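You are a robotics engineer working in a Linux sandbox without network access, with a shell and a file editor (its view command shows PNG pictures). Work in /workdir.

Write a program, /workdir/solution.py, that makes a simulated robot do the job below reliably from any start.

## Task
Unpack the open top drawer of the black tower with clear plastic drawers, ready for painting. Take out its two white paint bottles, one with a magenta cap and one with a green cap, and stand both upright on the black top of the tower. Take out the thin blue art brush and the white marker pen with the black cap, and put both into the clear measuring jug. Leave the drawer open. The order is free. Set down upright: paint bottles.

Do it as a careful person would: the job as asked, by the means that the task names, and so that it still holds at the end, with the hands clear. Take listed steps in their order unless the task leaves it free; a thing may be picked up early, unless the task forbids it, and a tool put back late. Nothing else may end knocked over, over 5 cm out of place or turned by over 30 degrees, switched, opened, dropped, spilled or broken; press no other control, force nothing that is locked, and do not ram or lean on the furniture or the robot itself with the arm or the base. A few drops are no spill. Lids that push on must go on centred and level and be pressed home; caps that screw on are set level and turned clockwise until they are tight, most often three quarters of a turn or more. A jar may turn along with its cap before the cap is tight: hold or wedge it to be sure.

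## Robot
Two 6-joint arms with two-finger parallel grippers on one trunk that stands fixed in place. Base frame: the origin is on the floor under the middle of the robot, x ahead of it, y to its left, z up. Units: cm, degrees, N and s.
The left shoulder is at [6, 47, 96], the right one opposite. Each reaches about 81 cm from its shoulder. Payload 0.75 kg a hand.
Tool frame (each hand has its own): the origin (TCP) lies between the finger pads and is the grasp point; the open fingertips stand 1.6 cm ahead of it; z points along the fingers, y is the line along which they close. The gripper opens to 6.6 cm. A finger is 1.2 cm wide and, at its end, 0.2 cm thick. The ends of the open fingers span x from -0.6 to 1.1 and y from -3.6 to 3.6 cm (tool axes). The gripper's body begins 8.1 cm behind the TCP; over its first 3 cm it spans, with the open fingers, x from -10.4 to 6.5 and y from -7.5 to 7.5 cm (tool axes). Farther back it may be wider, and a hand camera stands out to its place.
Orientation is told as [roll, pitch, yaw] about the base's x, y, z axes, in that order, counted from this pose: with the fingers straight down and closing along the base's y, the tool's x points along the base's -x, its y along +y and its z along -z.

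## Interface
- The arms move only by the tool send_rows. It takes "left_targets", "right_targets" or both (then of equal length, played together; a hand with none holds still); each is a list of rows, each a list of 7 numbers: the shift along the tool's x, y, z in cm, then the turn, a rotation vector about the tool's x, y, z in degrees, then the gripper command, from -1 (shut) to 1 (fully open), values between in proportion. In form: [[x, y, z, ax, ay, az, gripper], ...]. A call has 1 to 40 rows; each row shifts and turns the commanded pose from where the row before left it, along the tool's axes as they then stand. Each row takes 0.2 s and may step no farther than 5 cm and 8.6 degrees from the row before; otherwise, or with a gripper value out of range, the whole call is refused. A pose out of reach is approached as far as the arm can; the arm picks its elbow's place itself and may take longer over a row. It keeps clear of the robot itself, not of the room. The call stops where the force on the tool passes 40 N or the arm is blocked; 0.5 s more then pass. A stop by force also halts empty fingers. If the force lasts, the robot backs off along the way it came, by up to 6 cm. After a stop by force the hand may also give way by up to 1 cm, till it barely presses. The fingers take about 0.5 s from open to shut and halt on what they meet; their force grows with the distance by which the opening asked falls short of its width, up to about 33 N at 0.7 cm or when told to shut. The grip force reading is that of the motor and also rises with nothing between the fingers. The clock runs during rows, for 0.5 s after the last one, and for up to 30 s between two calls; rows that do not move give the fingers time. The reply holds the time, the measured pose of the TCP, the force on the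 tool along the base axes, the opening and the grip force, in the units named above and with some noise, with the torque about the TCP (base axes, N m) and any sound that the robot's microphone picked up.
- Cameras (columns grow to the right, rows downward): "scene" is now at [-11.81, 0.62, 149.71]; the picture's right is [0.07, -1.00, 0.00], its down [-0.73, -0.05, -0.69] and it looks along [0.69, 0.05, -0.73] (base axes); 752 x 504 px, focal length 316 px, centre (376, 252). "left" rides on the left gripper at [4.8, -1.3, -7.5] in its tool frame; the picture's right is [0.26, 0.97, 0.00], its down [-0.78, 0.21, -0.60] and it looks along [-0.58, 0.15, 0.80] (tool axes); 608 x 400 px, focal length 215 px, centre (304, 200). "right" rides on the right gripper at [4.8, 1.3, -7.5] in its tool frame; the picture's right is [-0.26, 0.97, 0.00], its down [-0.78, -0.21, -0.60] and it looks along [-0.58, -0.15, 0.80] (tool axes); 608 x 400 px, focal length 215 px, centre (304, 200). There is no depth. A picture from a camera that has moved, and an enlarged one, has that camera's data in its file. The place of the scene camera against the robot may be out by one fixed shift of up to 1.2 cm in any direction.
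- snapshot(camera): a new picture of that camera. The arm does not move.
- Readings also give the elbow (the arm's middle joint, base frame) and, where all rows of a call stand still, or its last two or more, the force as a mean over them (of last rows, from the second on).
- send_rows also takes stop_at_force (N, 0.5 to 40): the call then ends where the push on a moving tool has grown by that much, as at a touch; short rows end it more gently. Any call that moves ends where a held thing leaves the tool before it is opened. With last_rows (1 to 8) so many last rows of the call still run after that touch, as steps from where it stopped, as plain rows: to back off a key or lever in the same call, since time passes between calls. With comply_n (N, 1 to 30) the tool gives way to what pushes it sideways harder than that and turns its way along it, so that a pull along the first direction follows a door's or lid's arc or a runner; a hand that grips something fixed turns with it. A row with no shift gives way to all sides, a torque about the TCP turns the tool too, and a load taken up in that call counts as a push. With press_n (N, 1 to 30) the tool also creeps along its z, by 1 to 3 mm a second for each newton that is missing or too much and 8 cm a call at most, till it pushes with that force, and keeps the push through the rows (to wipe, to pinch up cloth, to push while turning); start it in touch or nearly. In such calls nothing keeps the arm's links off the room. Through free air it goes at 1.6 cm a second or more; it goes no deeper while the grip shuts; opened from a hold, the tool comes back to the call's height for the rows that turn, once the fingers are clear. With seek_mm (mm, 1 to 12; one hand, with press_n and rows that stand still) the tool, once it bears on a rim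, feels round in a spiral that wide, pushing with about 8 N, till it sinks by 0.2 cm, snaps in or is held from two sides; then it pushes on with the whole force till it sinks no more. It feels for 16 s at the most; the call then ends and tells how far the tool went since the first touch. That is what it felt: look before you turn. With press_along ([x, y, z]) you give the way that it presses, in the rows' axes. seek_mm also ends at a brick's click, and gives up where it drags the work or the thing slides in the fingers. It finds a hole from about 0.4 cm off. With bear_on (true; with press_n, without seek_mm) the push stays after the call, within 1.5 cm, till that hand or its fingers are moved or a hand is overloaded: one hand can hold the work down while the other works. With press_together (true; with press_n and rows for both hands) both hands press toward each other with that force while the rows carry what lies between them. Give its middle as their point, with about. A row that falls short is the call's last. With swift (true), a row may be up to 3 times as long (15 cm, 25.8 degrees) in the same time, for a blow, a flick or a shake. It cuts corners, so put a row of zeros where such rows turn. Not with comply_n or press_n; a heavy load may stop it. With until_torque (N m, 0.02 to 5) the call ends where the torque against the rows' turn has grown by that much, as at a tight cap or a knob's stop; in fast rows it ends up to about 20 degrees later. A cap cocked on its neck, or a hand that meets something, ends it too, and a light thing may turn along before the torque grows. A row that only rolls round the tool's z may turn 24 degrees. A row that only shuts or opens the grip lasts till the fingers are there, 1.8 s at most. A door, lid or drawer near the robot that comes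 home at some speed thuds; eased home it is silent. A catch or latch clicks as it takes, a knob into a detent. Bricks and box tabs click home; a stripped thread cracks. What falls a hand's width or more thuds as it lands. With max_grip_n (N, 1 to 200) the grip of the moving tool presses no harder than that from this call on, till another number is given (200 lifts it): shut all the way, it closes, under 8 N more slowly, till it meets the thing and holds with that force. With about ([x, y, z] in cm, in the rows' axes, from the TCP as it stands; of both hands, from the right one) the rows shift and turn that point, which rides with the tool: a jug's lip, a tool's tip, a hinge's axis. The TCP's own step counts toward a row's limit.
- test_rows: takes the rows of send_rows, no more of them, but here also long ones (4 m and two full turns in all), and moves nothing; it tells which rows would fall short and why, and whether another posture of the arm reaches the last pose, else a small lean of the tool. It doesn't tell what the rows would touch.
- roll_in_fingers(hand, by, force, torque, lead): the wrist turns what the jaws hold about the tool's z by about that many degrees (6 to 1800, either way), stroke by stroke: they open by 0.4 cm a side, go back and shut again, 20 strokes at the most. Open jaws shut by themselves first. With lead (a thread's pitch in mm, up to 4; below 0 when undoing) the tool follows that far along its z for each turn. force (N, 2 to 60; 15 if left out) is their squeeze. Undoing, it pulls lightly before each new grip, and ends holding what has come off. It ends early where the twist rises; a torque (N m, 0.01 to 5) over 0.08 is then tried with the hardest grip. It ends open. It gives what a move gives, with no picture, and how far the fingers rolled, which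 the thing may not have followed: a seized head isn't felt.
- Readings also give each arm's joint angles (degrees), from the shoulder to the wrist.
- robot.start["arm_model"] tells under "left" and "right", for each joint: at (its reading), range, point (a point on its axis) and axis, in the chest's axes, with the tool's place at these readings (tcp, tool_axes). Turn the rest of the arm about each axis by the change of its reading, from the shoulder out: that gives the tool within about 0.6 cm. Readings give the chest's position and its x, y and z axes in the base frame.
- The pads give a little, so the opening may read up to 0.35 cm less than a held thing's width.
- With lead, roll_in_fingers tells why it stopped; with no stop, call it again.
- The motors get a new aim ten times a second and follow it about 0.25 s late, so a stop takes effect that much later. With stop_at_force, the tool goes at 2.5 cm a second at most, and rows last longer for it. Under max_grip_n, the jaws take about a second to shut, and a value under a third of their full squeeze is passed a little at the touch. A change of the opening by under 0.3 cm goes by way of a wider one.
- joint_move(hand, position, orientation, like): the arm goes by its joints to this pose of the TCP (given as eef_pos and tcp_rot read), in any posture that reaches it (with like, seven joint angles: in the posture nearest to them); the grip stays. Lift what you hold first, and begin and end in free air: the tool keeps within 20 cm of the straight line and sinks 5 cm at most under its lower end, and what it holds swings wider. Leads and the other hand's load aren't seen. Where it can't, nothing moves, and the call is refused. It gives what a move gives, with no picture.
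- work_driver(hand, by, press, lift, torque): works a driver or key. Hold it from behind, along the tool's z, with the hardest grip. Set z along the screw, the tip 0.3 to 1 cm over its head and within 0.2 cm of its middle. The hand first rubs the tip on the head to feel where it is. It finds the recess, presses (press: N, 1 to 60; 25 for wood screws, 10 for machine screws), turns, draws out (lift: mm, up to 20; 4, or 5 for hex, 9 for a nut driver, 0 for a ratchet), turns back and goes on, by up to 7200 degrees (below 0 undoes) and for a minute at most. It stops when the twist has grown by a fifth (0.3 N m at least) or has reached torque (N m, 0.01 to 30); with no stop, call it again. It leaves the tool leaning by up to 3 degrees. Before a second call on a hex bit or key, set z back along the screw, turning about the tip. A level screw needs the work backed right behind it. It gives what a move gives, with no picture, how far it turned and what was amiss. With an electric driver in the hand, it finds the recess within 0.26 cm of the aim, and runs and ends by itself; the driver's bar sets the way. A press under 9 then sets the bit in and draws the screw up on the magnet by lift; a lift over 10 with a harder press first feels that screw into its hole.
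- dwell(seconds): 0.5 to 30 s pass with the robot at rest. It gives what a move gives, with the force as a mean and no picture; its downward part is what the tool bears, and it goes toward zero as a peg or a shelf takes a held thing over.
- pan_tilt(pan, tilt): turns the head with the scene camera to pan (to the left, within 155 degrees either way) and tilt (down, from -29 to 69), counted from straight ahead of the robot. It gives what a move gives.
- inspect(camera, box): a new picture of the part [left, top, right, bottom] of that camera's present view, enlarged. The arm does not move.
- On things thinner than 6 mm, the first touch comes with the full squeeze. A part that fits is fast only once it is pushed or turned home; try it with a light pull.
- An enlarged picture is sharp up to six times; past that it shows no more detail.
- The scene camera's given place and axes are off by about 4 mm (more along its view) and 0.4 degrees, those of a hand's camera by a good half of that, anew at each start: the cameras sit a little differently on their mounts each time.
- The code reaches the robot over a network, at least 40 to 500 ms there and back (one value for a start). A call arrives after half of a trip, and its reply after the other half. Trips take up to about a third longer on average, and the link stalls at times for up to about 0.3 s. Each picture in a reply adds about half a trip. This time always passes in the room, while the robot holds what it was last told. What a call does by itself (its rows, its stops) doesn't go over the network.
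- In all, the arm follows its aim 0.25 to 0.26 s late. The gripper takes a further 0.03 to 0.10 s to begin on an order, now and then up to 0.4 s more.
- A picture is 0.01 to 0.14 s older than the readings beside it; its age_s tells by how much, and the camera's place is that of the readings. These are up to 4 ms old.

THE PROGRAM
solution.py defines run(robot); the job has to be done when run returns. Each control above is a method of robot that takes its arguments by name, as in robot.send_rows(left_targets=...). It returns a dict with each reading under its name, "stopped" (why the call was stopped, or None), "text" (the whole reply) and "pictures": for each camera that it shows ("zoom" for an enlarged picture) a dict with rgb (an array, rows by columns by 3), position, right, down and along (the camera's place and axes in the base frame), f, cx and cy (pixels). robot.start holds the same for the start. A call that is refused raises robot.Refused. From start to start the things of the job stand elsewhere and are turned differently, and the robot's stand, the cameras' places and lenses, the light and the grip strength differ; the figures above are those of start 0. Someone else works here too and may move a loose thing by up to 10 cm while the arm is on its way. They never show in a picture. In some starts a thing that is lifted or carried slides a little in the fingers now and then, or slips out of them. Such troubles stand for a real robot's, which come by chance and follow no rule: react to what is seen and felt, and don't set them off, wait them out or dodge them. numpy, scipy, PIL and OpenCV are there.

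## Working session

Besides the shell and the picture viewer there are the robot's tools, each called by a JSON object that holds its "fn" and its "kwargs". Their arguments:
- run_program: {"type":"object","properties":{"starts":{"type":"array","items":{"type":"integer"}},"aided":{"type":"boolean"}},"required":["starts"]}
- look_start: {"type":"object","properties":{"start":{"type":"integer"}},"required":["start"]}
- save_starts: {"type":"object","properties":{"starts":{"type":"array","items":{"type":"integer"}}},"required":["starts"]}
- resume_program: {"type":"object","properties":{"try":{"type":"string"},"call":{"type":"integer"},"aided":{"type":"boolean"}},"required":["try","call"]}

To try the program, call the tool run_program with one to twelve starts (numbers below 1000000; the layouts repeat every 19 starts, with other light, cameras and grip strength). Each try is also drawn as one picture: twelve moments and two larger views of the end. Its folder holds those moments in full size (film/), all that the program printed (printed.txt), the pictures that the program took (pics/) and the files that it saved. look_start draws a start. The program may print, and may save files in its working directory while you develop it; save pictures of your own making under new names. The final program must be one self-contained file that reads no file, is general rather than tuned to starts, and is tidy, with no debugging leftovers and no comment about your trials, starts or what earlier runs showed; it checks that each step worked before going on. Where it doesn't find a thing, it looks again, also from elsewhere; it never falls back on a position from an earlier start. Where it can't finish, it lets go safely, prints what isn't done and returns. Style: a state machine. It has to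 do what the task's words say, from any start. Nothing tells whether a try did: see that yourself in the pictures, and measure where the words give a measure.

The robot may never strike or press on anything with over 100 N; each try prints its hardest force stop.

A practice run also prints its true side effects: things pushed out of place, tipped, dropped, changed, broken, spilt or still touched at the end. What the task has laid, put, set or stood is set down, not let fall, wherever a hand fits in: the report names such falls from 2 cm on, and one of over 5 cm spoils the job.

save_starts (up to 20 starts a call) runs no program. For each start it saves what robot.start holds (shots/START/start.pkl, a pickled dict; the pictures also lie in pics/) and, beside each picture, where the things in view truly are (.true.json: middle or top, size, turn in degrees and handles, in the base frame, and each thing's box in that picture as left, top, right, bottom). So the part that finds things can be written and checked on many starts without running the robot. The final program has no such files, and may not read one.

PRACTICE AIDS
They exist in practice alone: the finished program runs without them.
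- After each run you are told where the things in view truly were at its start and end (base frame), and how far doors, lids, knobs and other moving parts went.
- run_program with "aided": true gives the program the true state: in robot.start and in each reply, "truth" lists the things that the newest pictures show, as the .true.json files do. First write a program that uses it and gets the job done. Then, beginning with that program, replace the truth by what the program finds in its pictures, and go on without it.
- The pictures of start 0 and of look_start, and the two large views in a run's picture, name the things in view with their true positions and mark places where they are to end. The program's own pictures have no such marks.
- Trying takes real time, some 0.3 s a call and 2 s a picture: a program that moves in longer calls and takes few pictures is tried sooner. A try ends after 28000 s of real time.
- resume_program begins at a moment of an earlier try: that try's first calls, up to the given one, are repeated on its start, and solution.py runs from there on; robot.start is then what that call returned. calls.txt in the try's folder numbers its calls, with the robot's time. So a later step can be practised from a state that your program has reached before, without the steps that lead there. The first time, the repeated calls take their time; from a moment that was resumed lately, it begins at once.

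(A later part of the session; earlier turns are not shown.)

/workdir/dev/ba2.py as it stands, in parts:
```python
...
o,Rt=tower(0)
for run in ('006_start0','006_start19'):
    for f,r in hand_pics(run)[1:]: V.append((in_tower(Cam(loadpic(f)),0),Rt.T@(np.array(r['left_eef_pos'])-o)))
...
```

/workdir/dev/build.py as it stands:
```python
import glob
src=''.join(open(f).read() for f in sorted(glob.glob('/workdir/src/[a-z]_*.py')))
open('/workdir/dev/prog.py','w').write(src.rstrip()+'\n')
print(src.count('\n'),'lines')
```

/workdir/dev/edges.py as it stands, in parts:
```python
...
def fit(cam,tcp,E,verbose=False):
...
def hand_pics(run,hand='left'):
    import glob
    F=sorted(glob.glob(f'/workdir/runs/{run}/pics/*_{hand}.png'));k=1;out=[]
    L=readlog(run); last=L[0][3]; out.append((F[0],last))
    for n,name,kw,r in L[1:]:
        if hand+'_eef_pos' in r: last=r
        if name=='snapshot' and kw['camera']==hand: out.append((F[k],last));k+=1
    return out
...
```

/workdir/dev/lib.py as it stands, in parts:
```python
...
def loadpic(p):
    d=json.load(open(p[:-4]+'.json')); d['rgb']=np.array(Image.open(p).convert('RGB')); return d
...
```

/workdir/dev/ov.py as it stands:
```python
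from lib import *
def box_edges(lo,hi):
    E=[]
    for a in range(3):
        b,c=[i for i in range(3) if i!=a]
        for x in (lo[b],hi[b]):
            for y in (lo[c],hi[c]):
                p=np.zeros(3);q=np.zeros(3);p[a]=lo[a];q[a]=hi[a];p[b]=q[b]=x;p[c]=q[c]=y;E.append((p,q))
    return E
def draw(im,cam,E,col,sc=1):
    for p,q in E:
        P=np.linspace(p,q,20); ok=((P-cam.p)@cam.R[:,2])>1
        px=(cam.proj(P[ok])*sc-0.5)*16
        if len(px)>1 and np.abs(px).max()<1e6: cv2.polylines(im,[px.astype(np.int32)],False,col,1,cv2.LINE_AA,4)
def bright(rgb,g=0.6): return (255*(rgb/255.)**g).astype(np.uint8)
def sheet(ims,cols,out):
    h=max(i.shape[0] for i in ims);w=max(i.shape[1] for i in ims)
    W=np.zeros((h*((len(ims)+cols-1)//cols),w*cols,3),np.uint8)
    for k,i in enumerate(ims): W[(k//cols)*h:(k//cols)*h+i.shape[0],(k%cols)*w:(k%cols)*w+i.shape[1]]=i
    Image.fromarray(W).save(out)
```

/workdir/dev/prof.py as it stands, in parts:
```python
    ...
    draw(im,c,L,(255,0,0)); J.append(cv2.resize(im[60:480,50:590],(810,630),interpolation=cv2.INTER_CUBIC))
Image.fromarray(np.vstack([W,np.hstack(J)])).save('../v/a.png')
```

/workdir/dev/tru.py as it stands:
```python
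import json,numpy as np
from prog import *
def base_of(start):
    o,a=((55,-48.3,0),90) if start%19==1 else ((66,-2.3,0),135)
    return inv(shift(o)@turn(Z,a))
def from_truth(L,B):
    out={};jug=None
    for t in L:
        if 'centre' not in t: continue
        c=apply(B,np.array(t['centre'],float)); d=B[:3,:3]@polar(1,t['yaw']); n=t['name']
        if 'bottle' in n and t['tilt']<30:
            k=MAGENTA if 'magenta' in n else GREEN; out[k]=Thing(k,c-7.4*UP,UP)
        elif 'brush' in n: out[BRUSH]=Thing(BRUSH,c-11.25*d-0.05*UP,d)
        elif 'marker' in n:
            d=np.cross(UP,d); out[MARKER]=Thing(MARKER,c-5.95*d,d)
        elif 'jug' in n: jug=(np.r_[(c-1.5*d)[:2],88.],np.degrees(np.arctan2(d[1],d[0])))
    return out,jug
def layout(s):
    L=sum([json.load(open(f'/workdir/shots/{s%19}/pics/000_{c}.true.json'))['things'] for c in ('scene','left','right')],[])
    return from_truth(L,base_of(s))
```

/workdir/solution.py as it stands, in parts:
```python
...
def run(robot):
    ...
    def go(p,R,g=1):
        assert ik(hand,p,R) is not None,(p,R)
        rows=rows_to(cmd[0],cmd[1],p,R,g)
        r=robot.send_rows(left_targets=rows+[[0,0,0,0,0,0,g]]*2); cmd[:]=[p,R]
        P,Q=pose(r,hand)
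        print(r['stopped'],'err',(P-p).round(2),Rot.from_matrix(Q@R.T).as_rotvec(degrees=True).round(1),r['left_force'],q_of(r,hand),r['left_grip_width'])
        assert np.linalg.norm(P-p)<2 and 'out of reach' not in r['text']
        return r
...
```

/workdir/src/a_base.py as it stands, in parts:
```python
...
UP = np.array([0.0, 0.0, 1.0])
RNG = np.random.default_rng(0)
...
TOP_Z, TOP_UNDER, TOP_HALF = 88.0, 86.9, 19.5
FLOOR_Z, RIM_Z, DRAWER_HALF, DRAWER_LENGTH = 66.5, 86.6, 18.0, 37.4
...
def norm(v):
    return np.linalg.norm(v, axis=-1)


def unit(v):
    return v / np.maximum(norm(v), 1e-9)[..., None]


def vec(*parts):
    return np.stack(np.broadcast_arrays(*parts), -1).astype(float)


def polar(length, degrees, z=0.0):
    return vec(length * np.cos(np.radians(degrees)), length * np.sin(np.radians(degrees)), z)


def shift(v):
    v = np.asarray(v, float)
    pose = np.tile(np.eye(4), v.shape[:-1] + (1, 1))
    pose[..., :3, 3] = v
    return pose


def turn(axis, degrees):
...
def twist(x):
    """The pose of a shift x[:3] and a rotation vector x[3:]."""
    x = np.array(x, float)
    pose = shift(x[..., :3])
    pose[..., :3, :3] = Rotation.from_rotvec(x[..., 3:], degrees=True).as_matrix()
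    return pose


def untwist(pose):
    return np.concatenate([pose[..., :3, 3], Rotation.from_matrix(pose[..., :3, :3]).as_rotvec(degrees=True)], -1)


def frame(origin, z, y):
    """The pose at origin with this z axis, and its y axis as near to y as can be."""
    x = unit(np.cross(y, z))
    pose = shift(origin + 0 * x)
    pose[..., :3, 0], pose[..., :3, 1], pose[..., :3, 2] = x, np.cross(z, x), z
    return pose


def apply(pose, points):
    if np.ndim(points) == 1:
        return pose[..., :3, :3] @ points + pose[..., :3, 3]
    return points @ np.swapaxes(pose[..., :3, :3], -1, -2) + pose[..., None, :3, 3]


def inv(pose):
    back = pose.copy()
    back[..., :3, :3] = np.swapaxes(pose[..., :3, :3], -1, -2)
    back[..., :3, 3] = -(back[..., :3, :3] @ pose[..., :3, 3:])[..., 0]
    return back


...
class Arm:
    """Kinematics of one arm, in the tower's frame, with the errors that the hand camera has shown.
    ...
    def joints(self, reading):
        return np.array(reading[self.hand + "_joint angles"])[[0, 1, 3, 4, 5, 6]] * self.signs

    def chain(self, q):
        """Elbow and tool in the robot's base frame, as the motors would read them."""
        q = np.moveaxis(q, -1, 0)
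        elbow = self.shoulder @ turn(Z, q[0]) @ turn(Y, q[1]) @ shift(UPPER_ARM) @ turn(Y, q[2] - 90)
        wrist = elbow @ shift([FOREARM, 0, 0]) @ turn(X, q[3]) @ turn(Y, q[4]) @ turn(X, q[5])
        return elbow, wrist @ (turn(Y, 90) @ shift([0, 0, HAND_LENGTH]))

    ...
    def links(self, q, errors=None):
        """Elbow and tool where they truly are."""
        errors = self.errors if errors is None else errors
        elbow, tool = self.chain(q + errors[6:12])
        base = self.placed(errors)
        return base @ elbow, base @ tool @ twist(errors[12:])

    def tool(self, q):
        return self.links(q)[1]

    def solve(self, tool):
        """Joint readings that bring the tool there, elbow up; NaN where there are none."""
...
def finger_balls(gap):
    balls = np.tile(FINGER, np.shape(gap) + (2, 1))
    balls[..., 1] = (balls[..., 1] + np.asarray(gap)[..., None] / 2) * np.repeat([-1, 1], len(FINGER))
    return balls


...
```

```bash
cd /workdir/src
cat > c_view.py <<'EOF'
# ---------------------------------------------------------------- pictures, and the tower in them

def camera_pose(picture):
    pose = shift(picture["position"])
    u, _, vt = np.linalg.svd(np.transpose([picture["right"], picture["down"], picture["along"]]))
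    pose[:3, :3] = u @ vt
    return pose


class View:
    """A picture and the pose of its camera."""

    def __init__(self, picture, pose):
        self.rgb, self.pose = np.ascontiguousarray(picture["rgb"], np.uint8), pose
        self.f, self.centre = picture["f"], np.array([picture["cx"], picture["cy"]]) - 0.5
        self.open = np.ones(self.rgb.shape[:2], np.uint8)
        self.log = np.log(cv2.GaussianBlur(self.rgb.astype(np.float32), (0, 0), 0.7) + 12)

    @property
    def eye(self):
        return self.pose[:3, 3]

    def project(self, points):
        local = (points - self.eye) @ self.pose[:3, :3]
        return local[..., :2] / np.maximum(local[..., 2:], 0.01) * self.f + self.centre

    def rays(self, pixels):
        """In the camera's own frame."""
        return unit(vec(*np.moveaxis((pixels - self.centre) / self.f, -1, 0), 1))

    def sample(self, image, pixels):
        flat = np.clip(pixels.reshape(-1, 2), -9, 9999).astype(np.float32)
        grid = np.resize(flat, (len(flat) // 1024 + 1, 1024, 2))
        values = cv2.remap(image, grid, None, cv2.INTER_LINEAR, borderValue=0)
        return values.reshape(-1, *image.shape[2:])[:len(flat)].reshape(pixels.shape[:-1] + image.shape[2:])

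    def hide(self, balls):
        """Mark what lies behind the hull of these balls as not seen."""
        ring = polar(1, np.arange(0, 360, 30)) @ self.pose[:3, :3].T
        points = (balls[:, None, :3] + balls[:, None, 3:] * ring).reshape(-1, 3)
        points = points[(points - self.eye) @ self.pose[:3, 2] > 0.2]
        if len(points) > 2:
            cv2.fillConvexPoly(self.open, cv2.convexHull(self.project(points).astype(np.int32)), 0)

    def segments(self):
        lab = cv2.cvtColor(cv2.GaussianBlur(self.rgb, (0, 0), 0.7).astype(np.float32) / 255, cv2.COLOR_RGB2Lab)
        finder = cv2.createLineSegmentDetector(cv2.LSD_REFINE_STD, 0.8, 0.6, 1.2)
        found = [finder.detect(np.clip(c, 0, 255).astype(np.uint8))[0] for c in (lab[..., 0] * 3, lab[..., 2] * 5 + 90)]
        ends = np.concatenate([np.zeros((0, 2, 2))] + [x.reshape(-1, 2, 2) for x in found if x is not None])
        ends = ends[norm(ends[:, 0] - ends[:, 1]) > 14]
        return ends[self.sample(self.open, ends.mean(1)) > 0]


def tower_edges(eye, front):
    """The straight edges of the tower that show from eye."""
    h, w, edges = TOP_HALF, DRAWER_HALF, []
    for way in (0, 90, 180, 270):
        out, side = polar(h, way), polar(h, way + 90)
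        near = eye @ out > h * h
        for z in [TOP_UNDER] * int(near) + [TOP_Z] * int(near == (eye[2] < TOP_Z)):
            edges.append((out - side + z * UP, out + side + z * UP))
    for z in (RIM_Z, FLOOR_Z - 0.3):
        edges += [((front, -w, z), (front, w, z))] + [((h, y, z), (front, y, z)) for y in (-w, w)]
    edges += [((front, y, FLOOR_Z), (front, y, RIM_Z)) for y in (-w, w)]
    edges += [((h - 0.3, y, 2), (h - 0.3, y, 65)) for y in (-w, w)]
    edges += [((h - 0.3, -w, z), (h - 0.3, w, z)) for z in (64.9, 43.0, 21.2)]
    return np.array(edges, float)


def fit_edges(view, ends, front, doubt, tries=5):
    """The twist of the camera that best lays the tower's edges on the segments with these ends.

    Returns a score, the twist, and what the picture tells about it (an information matrix).
    """
    edges, rays = tower_edges(view.eye, front), view.rays(ends)
    corners = apply(inv(view.pose), edges)
    a, b = unit(corners[:, 0]), unit(corners[:, 1])
    normal = unit(np.cross(a, b))
    far = norm(np.cross(corners[:, 0], unit(corners[:, 1] - corners[:, 0])))
    gate = 3 * np.sqrt(np.trace(doubt[3:, 3:]) / 3 + np.trace(doubt[:3, :3]) / 3 * (57.3 / far) ** 2) + 0.8
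    slack, middle = np.radians(np.minimum(gate, 12)), rays.mean(1)
    i, j = np.nonzero((np.abs(rays @ normal.T).max(1) < slack)
                      & (middle @ np.cross(normal, a).T > -slack / 2) & (middle @ np.cross(b, normal).T > -slack / 2)
                      & (np.abs(unit(np.cross(rays[:, 0], rays[:, 1])) @ normal.T) > np.cos(slack + 0.08)))
    if not len(i):
        return 0.0, np.zeros(6), np.zeros((6, 6))
    length, member = norm(rays[i, 0] - rays[i, 1]) * view.f / 25, np.eye(len(edges))[j]
    fine = np.hypot(40 / view.f, 57.3 * 0.16 / far[j])

    def misses(x):
        c = apply(inv(twist(x)), corners)
        return np.degrees(np.einsum("kij,kj->ki", rays[i], unit(np.cross(c[:, 0], c[:, 1]))[j]))

    def support(miss, width):
        return np.exp(-(np.abs(miss).max(-1) / width) ** 2 / 2) * length

    start, prior = misses(np.zeros(6)), np.linalg.inv(doubt)
    slope = np.stack([misses(step) - start for step in 0.01 * np.eye(6)], -1) / 0.01
    guesses = RNG.multivariate_normal(np.zeros(6), 1.5 * doubt, 1000 * tries)
    guesses[0] = 0
    near = support(start + (guesses @ slope.reshape(-1, 6).T).reshape(len(guesses), -1, 2), 2.5 * fine)
    merit = np.sqrt(near @ member).sum(1) - 0.25 * ((guesses @ prior) * guesses).sum(1)
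    fits = []
    for x in guesses[np.argsort(-merit)[:3 * tries:2]]:
        for width in (3, 2.4, 1.8, 1.4, 1.1, 1, 1):
            miss = misses(x)
            weight = support(miss, width * fine)
            total = weight @ member
            weight = weight / (1 + total[j]) / (width * fine) ** 2
            info = np.einsum("k,kia,kib->ab", weight, slope, slope)
            x = x - np.linalg.solve(info + prior, np.einsum("k,kia,ki->a", weight, slope, miss) + prior @ x)
        fits.append((np.sqrt(total).sum() - 0.25 * x @ prior @ x, x, info))
    return max(fits, key=lambda fit: fit[0])


def find_tower(picture):
    """The pose of the robot's base in the tower's frame as this scene picture shows it, and the drawer's front."""
    camera = camera_pose(picture)
    view = View(picture, camera)
    grid = vec(*np.meshgrid(np.arange(0, 131), np.arange(-110, 111), indexing="ij"), TOP_Z)
    light = view.sample(view.log.mean(2), view.project(grid))
    dark = np.clip((np.median(view.log) - light) / 0.5, 0, 1) * (light > 0)
    maps, offsets = [], vec(*np.mgrid[-34:35, -34:35], 0)
    for yaw in range(0, 90, 3):
        size = np.abs(offsets @ turn(Z, yaw)[:3, :3]).max(-1)
        inside, ring = size < TOP_HALF - 1, (size > TOP_HALF + 1) & (size < TOP_HALF + 5)
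        maps.append(cv2.filter2D(dark, -1, inside / inside.sum() - ring / ring.sum(), borderType=cv2.BORDER_CONSTANT))
    maps, ends, fits = np.array(maps) * (grid[..., 0] > 35), view.segments(), []
    for _ in range(3):
        k, i, j = np.unravel_index(maps.argmax(), maps.shape)
        maps[:, max(i - 9, 0):i + 10, max(j - 9, 0):j + 10] = 0
        for quarter in range(0, 360, 90):
            view.pose = inv(shift(grid[i, j] * [1, 1, 0]) @ turn(Z, 3 * k + quarter)) @ camera
            doubt = view_doubt(view, [2, 2, 0.6, 0.5, 0.5, 3])
            score, x, _ = fit_edges(view, ends, OPEN_FRONT, doubt, 2)
            fits.append((score, view.pose @ twist(x)))
    score, pose = max(fits, key=lambda fit: fit[0])
    return score, pose @ inv(camera)


def view_doubt(view, spread):
    """The doubt in the camera's twist, when the tower may be shifted and turned by so much."""
    middle = inv(view.pose) @ shift(TOP_Z * UP)
    slope = untwist(middle @ twist(0.01 * np.diag(spread)) @ inv(middle)) / 0.01
    return slope.T @ slope


def calibrate(arm, view, q, mount, front):
    """Learn the arm's errors from a picture of its hand camera."""
    view.pose = arm.tool(q) @ mount
    slope = np.array([untwist(inv(view.pose) @ arm.links(q, arm.errors + step)[1] @ mount)
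                      for step in 0.01 * np.eye(18)]).T / 0.01
    doubt = slope @ arm.doubt @ slope.T
    score, x, info = fit_edges(view, view.segments(), front, doubt)
    gain = arm.doubt @ slope.T @ np.linalg.inv(doubt)
    arm.errors = arm.errors + gain @ x
    arm.doubt = arm.doubt - gain @ (doubt - np.linalg.inv(np.linalg.inv(doubt) + info)) @ gain.T
    view.pose = arm.tool(q) @ mount
    return score, x


EOF
sed -i 's/^FLOOR_Z, RIM_Z, DRAWER_HALF, DRAWER_LENGTH = .*/FLOOR_Z, RIM_Z, DRAWER_HALF, DRAWER_LENGTH, OPEN_FRONT = 66.5, 86.6, 18.0, 37.4, 47.2/' a_base.py
cd ../dev; python3 build.py
cat > dv.py <<'EOF'
from tru import *
import pickle,glob,time,sys
from PIL import Image
from lib import loadpic,readlog
from ov import bright,sheet
np.set_printoptions(precision=2,suppress=True,linewidth=190)
def draw(im,view,E,col):
    for p,q in E:
        P=np.linspace(p,q,20); ok=((P-view.eye)@view.pose[:3,2])>1
        px=view.project(P[ok])*16
        if len(px)>1 and np.abs(px).max()<1e6: cv2.polylines(im,[px.astype(np.int32)],False,col,1,cv2.LINE_AA,4)
EOF
cat > t_tower.py <<'EOF'
from dv import *
for s in range(19):
    d=pickle.load(open(f'../shots/{s}/start.pkl','rb')); t=time.time()
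    sc,B=find_tower(d['pictures']['scene']); m=shift(88*UP)
    print(s,round(sc,1),untwist(inv(m)@B@inv(base_of(s))@m),round(time.time()-t,1))
EOF
cat > t_cal.py <<'EOF'
from dv import *
from edges import hand_pics
for run in ('006_start0','006_start19'):
    arm=Arm('left',base_of(0)); ims=[]; arm.doubt[:6,:6]*=.01
    for f,r in hand_pics(run):
        pic=loadpic(f); q=arm.joints(r); cam=camera_pose(pic); mount=inv(arm.chain(q)[1])@cam
        v=View(pic,arm.tool(q)@mount)
        for b in np.split(finger_balls(r['left_grip_width']),2): v.hide(np.c_[apply(arm.tool(q),b[:,:3]),b[:,3]+.1])
        arm.doubt+=np.diag(np.repeat([0,0,.1,.3,.05,.3],3)**2); t=time.time(); before=arm.tool(q)
        sc,x=calibrate(arm,v,q,mount,47.2)
        print(round(sc,1),untwist(inv(before)@arm.tool(q)),arm.errors[6:],round(time.time()-t,2))
        im=bright(v.rgb,.8); im[v.open==0]+=np.uint8([0,0,60]); draw(im,v,tower_edges(v.eye,47.2),(255,0,0)); ims.append(im)
    sheet(ims,3,f'../v/{run}.png')
EOF
export OMP_NUM_THREADS=1; python3 t_tower.py & python3 t_cal.py > /tmp/o1; wait; cat /tmp/o1
```

```text
647 lines
0 9.5 [101.39  20.9    0.96   0.11  -0.54 -90.49] 1.1
1 12.1 [ -0.3  -11.65  -0.14  -0.02   0.13  -0.2 ] 0.9
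2 12.7 [ 94.93  15.25   0.02   0.1    0.15 -90.64] 1.1
3 8.4 [  56.97  -47.65   -0.06    0.1     0.07 -139.17] 0.7
4 7.0 [  54.74  -51.13   -0.04   -0.12   -0.   -140.06] 0.6
5 7.0 [  56.96  -50.11    0.02    0.4    -0.08 -138.65] 0.7
6 15.5 [  0.38 -14.02  -0.33   0.04   0.32   0.17] 0.8
7 17.8 [-0.05 -0.16  0.37 -0.22  0.12 -0.1 ] 0.8
8 9.6 [  52.78  -48.73    0.29   -0.25   -0.1  -137.48] 0.8
9 10.2 [ 78.08  24.48  -0.48  -0.3   -0.12 -88.7 ] 1.1
10 5.1 [  58.01  -53.64   -0.17   -0.34   -0.01 -140.92] 0.6
11 9.6 [-19.13  69.94   0.63   0.42  -0.1   -0.08] 0.8
12 6.5 [  56.08  -47.39    0.08    0.08   -0.06 -138.04] 0.7
13 9.6 [ 88.97  15.41  -0.96  -0.42   0.35 -92.07] 0.9
14 8.2 [ 88.42  26.73  -0.74  -0.14   0.08 -85.84] 0.7
15 8.8 [ 75.72  25.29   0.47   0.15  -0.01 -89.99] 0.8
16 8.9 [  58.42  -47.29    0.17    0.34    0.01 -139.75] 0.7
17 26.4 [ 0.64 -0.69 -0.08 -0.09 -0.05 -0.17] 0.8
18 5.7 [  66.25  -40.99   -0.08   -0.34    0.1  -130.92] 0.9
24.1 [ 0.57 -0.13 -0.24  2.72 -0.21  0.23] [-0.1  -0.31 -0.1  -1.05  0.27 -0.15  0.15  0.02 -0.02  1.91 -0.64 -0.25] 0.63
21.6 [-0.04  0.08 -0.11 -1.14 -0.83 -0.14] [ 0.05 -0.57 -0.12 -1.33 -0.64 -0.19  0.38  0.05  0.05  0.72 -0.23 -0.23] 0.15
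18.8 [ 0.11  0.01 -0.04 -0.32 -0.04 -0.13] [ 0.15 -0.59  0.02 -1.4  -0.76 -0.18  0.43  0.01 -0.02  0.39 -0.26 -0.23] 0.1
9.0 [ 0.08  0.13 -0.12 -0.38  0.04 -0.07] [ 0.35 -0.68  0.21 -1.49 -0.89 -0.11  0.42 -0.01 -0.12  0.14 -0.18 -0.13] 0.12
26.2 [-0.04 -0.11  0.1  -0.2  -0.26 -0.19] [ 0.39 -0.67  0.3  -1.68 -0.96 -0.16  0.4  -0.07 -0.07 -0.14 -0.28 -0.16] 0.14
15.8 [-0.1  -0.03 -0.04 -0.14  0.11  0.09] [ 0.38 -0.78  0.37 -1.72 -0.94 -0.11  0.35 -0.09 -0.07 -0.24 -0.16 -0.11] 0.13
19.4 [ 0.03 -0.08  0.03  0.29 -0.22  0.11] [ 0.35 -0.8   0.46 -1.86 -1.09 -0.03  0.39 -0.11 -0.06 -0.07 -0.28 -0.04] 0.15
16.3 [ 0.02  0.1   0.05  0.42  0.07 -0.03] [ 0.37 -0.88  0.64 -1.94 -1.29 -0.    0.39 -0.03 -0.04  0.23 -0.2  -0.05] 0.12
21.8 [-0.08  0.1  -0.05  0.13  0.42 -0.05] [ 0.41 -1.03  0.77 -2.05 -1.38  0.03  0.31  0.03 -0.04  0.3   0.1  -0.05] 0.14
19.9 [ 0.04  0.02  0.   -0.27 -0.15  0.13] [ 0.39 -1.07  0.83 -1.94 -1.48  0.06  0.34  0.03 -0.03  0.14  0.01 -0.02] 0.11
18.4 [ 0.02 -0.06  0.07  0.04  0.    0.04] [ 0.33 -1.02  0.83 -1.95 -1.47  0.06  0.34  0.02 -0.    0.16 -0.04 -0.02] 0.12
24.2 [-0.16 -0.05 -0.03  0.13 -0.14 -0.18] [ 0.33 -0.92  0.77 -2.   -1.74 -0.02  0.3   0.01 -0.06  0.21  0.04 -0.1 ] 0.15
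23.1 [ 0.11 -0.3   0.28  2.51  0.04  0.27] [-0.04  0.1   0.11 -0.72 -0.49 -0.05  0.05  0.02  0.16  1.89 -0.25 -0.09] 0.26
19.6 [-0.27  0.14 -0.18 -0.9  -1.31 -0.4 ] [ 0.21 -0.13 -0.01 -1.46 -1.4  -0.15  0.12  0.17  0.21  0.53 -0.15 -0.17] 0.16
19.0 [ 0.01  0.03 -0.05 -0.16 -0.14 -0.  ] [ 0.28 -0.18  0.03 -1.48 -1.5  -0.11  0.14  0.15  0.18  0.4  -0.19 -0.14] 0.15
10.1 [ 0.03  0.1  -0.12 -0.21 -0.11 -0.04] [ 0.43 -0.27  0.17 -1.55 -1.65 -0.06  0.13  0.15  0.1   0.3  -0.19 -0.06] 0.09
24.7 [-0.17 -0.08  0.07 -0.05 -0.39 -0.13] [ 0.38 -0.25  0.26 -1.85 -1.65 -0.05  0.06  0.16  0.11  0.06 -0.35 -0.1 ] 0.11
15.7 [-0.21 -0.11 -0.05 -0.23  0.03  0.12] [ 0.37 -0.43  0.4  -1.9  -1.53  0.03 -0.06  0.12  0.13 -0.19 -0.23 -0.05] 0.13
18.4 [ 0.05 -0.01  0.03  0.11  0.02  0.05] [ 0.38 -0.44  0.45 -1.95 -1.54  0.07 -0.03  0.13  0.13 -0.14 -0.24 -0.01] 0.15
14.2 [0.1  0.19 0.03 0.36 0.05 0.13] [ 0.35 -0.57  0.71 -2.   -1.67  0.14 -0.02  0.27  0.14  0.19 -0.2   0.06] 0.15
20.4 [-0.08  0.1  -0.01 -0.03  0.16 -0.13] [ 0.38 -0.65  0.81 -2.07 -1.65  0.11 -0.08  0.31  0.14  0.22 -0.09  0.02] 0.15
17.8 [-0.05  0.05 -0.02 -0.16 -0.23 -0.02] [ 0.4  -0.68  0.81 -2.05 -1.78  0.11 -0.08  0.33  0.14  0.1  -0.17  0.02] 0.15
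16.9 [ 0.01 -0.03  0.07  0.01 -0.02  0.14] [ 0.36 -0.63  0.79 -2.02 -1.77  0.15 -0.08  0.33  0.19  0.12 -0.23  0.06] 0.15
24.1 [-0.15 -0.04 -0.04  0.01 -0.04 -0.15] [ 0.35 -0.53  0.71 -2.03 -1.96  0.09 -0.12  0.31  0.13  0.11 -0.11 -0.03] 0.16
```

View /workdir/v/006_start19.png

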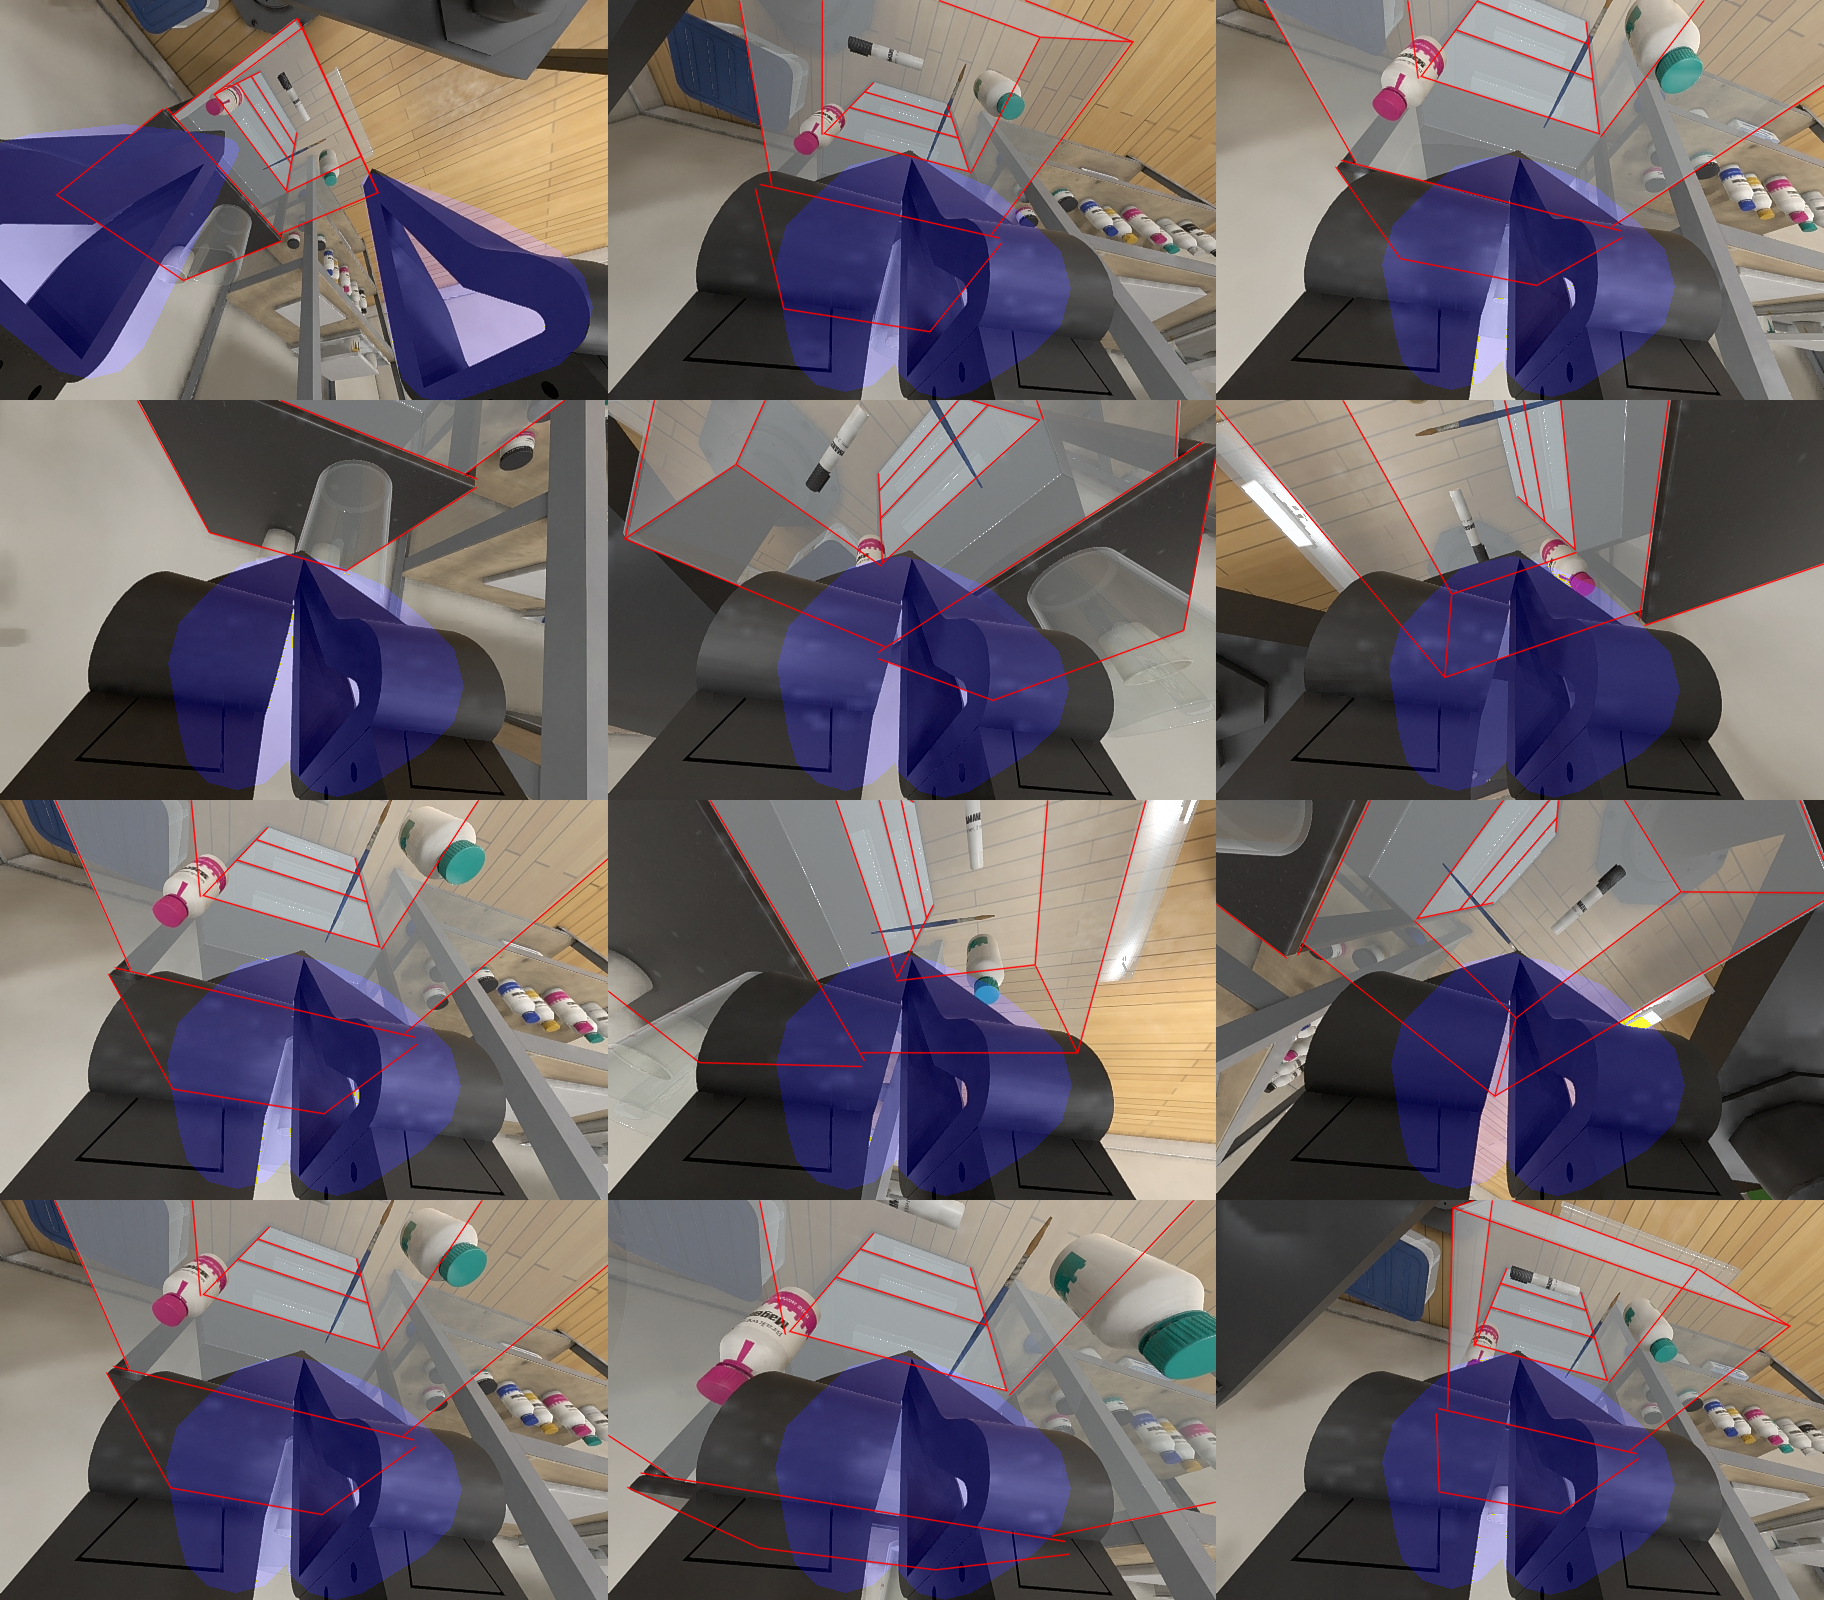

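```bash
cd /workdir/dev; cat > t2.py <<'EOF'
from dv import *
ims=[]
for s in (0,1,3,6,10,17):
    d=pickle.load(open(f'../shots/{s}/start.pkl','rb')); p=d['pictures']['scene']; view=View(p,camera_pose(p))
    grid = vec(*np.meshgrid(np.arange(0, 131), np.arange(-110, 111), indexing="ij"), TOP_Z)
    light = view.sample(view.log.mean(2), view.project(grid))
    dark = np.clip((np.median(view.log) - light) / 0.5, 0, 1) * (light > 0)
    print(np.exp(np.percentile(view.log,[10,30,50,70,90])),np.exp(light[66,108]))
    ims+=[cv2.resize(view.sample(view.rgb,view.project(grid)),None,fx=2,fy=2),cv2.resize(np.repeat((dark*255).astype(np.uint8)[...,None],3,2),None,fx=2,fy=2)]
sheet(ims,4,'../v/a.png')
EOF
python3 t2.py
```

```text
[ 30.48  50.41  94.47 121.67 138.31] 31.589706
[ 34.57  54.66  94.98 126.99 155.65] 103.82378
[ 34.4   64.84 110.61 139.13 155.17] 78.08296
[ 39.85  60.32 115.22 154.52 174.44] 85.47681
[ 36.56  75.16 121.37 140.98 156.99] 37.068523
[ 45.83  65.56 116.88 159.78 186.69] 94.48868
```

View /workdir/v/a.png

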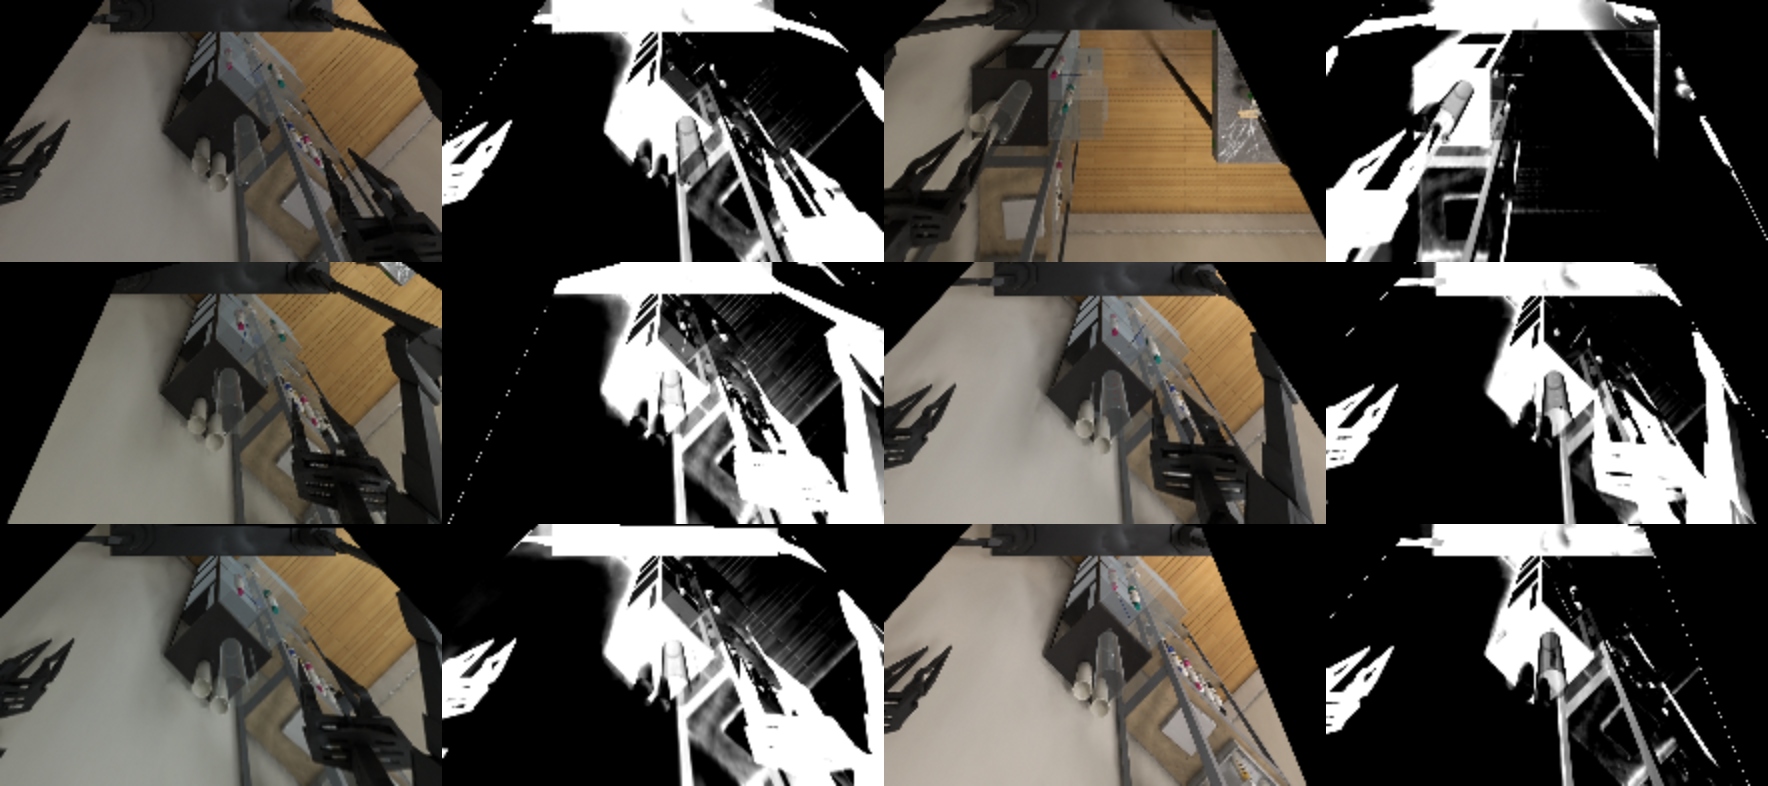

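```bash
cd /workdir/src
python3 - <<'EOF'
s=open('c_view.py').read()
a=s.index('def find_tower('); b=s.index('def view_doubt')
s=s[:a]+'''def find_tower(picture):
    """A score, and the pose of the robot's base in the tower's frame as this scene picture shows it."""
    camera = camera_pose(picture)
    view = View(picture, camera)
    x, y = np.mgrid[-50:51, -50:51]

    def line(across, at, along, low, high):
        return np.maximum(1 - np.abs(across - at), 0) * ((along >= low) & (along <= high)) / (high - low)

    h, w = TOP_HALF, DRAWER_HALF
    kernels = (line(x, h, y, -h, h) - line(x, -h, y, -h, h), line(y, h, x, -h, h) - line(y, -h, x, -h, h),
               0.5 * line(x, OPEN_FRONT, y, -w, w), 0.5 * sum(line(y, k * w, x, h, OPEN_FRONT) for k in (-1, 1)))
    grid, peaks = vec(*np.mgrid[-120:121, -120:121], TOP_Z - 0.7), []
    for yaw in range(0, 90, 2):
        pose = shift([60, 0, 0]) @ turn(Z, yaw)
        light = view.sample(view.log.mean(2), view.project(apply(pose, grid)))
        light[light < 2.4] = np.nan
        for quarter in range(4):
            slopes = np.nan_to_num(np.gradient(np.rot90(light, -quarter)))
            maps = [np.clip(s / 0.1, -1, 1) for s in slopes] + [np.minimum(np.abs(s) / 0.03, 1) for s in slopes]
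            merit = sum(cv2.filter2D(m, -1, k, borderType=cv2.BORDER_CONSTANT) for m, k in zip(maps, kernels))
            place = grid[np.unravel_index(merit.argmax(), merit.shape)] * [1, 1, 0]
            peaks.append((merit.max(), pose @ turn(Z, 90 * quarter) @ shift(place)))
    ends, fits = view.segments(), []
    for _, tower in sorted(peaks, key=lambda peak: -peak[0])[:10]:
        view.pose = inv(tower) @ camera
        score, x, _ = fit_edges(view, ends, OPEN_FRONT, view_doubt(view, [1.2, 1.2, 0.6, 0.5, 0.5, 2]), 2)
        fits.append((score, view.pose @ twist(x) @ inv(camera)))
    return max(fits, key=lambda fit: fit[0])


'''+s[b:]
s=s.replace("return 0.0, np.zeros(6), np.zeros((6, 6))","return 0.0, np.zeros(6), np.zeros((6, 6))")
open('c_view.py','w').write(s)
EOF
cd ../dev; python3 build.py; OMP_NUM_THREADS=1 python3 t_tower.py
```

```text
653 lines
0 22.0 [-0.26  0.1   0.02 -0.17  0.22 -0.32] 8.1
1 22.3 [-0.35 -0.97  0.28 -0.36  0.37 -0.34] 7.4
2 26.3 [ 0.55  0.75 -0.65  0.    0.04 -0.19] 7.2
3 21.0 [ 0.77 -1.06  0.47 -0.48  0.02  0.17] 5.8
4 19.9 [-0.    0.3  -0.33 -0.05  0.31 -0.03] 6.2
5 24.2 [-0.57  0.7   0.53 -0.36  0.67 -0.65] 6.1
6 24.1 [ 0.38  0.34  0.06 -0.29  0.09 -0.29] 6.1
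7 21.9 [-0.03  0.3   0.54 -0.38  0.06 -0.33] 6.0
8 25.1 [ 0.28 -1.25  0.47 -0.55 -0.03  0.21] 6.5
9 24.3 [ 0.85 -0.72  0.15 -0.31  0.19  0.46] 6.5
10 22.6 [-0.89  0.13 -0.26  0.09  0.52 -0.19] 6.8
11 24.7 [-0.25 -0.49  0.35 -0.16  0.21  0.01] 6.9
12 24.7 [-0.51 -0.68  0.5  -0.32  0.67  0.14] 6.4
13 18.8 [ 0.55 -1.68  0.37 -0.5   0.38  0.38] 6.1
14 22.0 [ 0.5  -1.16 -0.87 -0.06 -0.16  0.13] 6.7
15 24.9 [-0.34 -0.33 -0.05 -0.08  0.03  0.12] 6.3
16 25.6 [-0.95 -0.7   0.29 -0.23  0.17 -0.13] 7.3
17 27.5 [ 0.67 -0.63 -0.02 -0.08 -0.05 -0.23] 6.9
18 23.8 [ 0.06 -1.07  0.95 -0.49  0.52  0.21] 6.1
```

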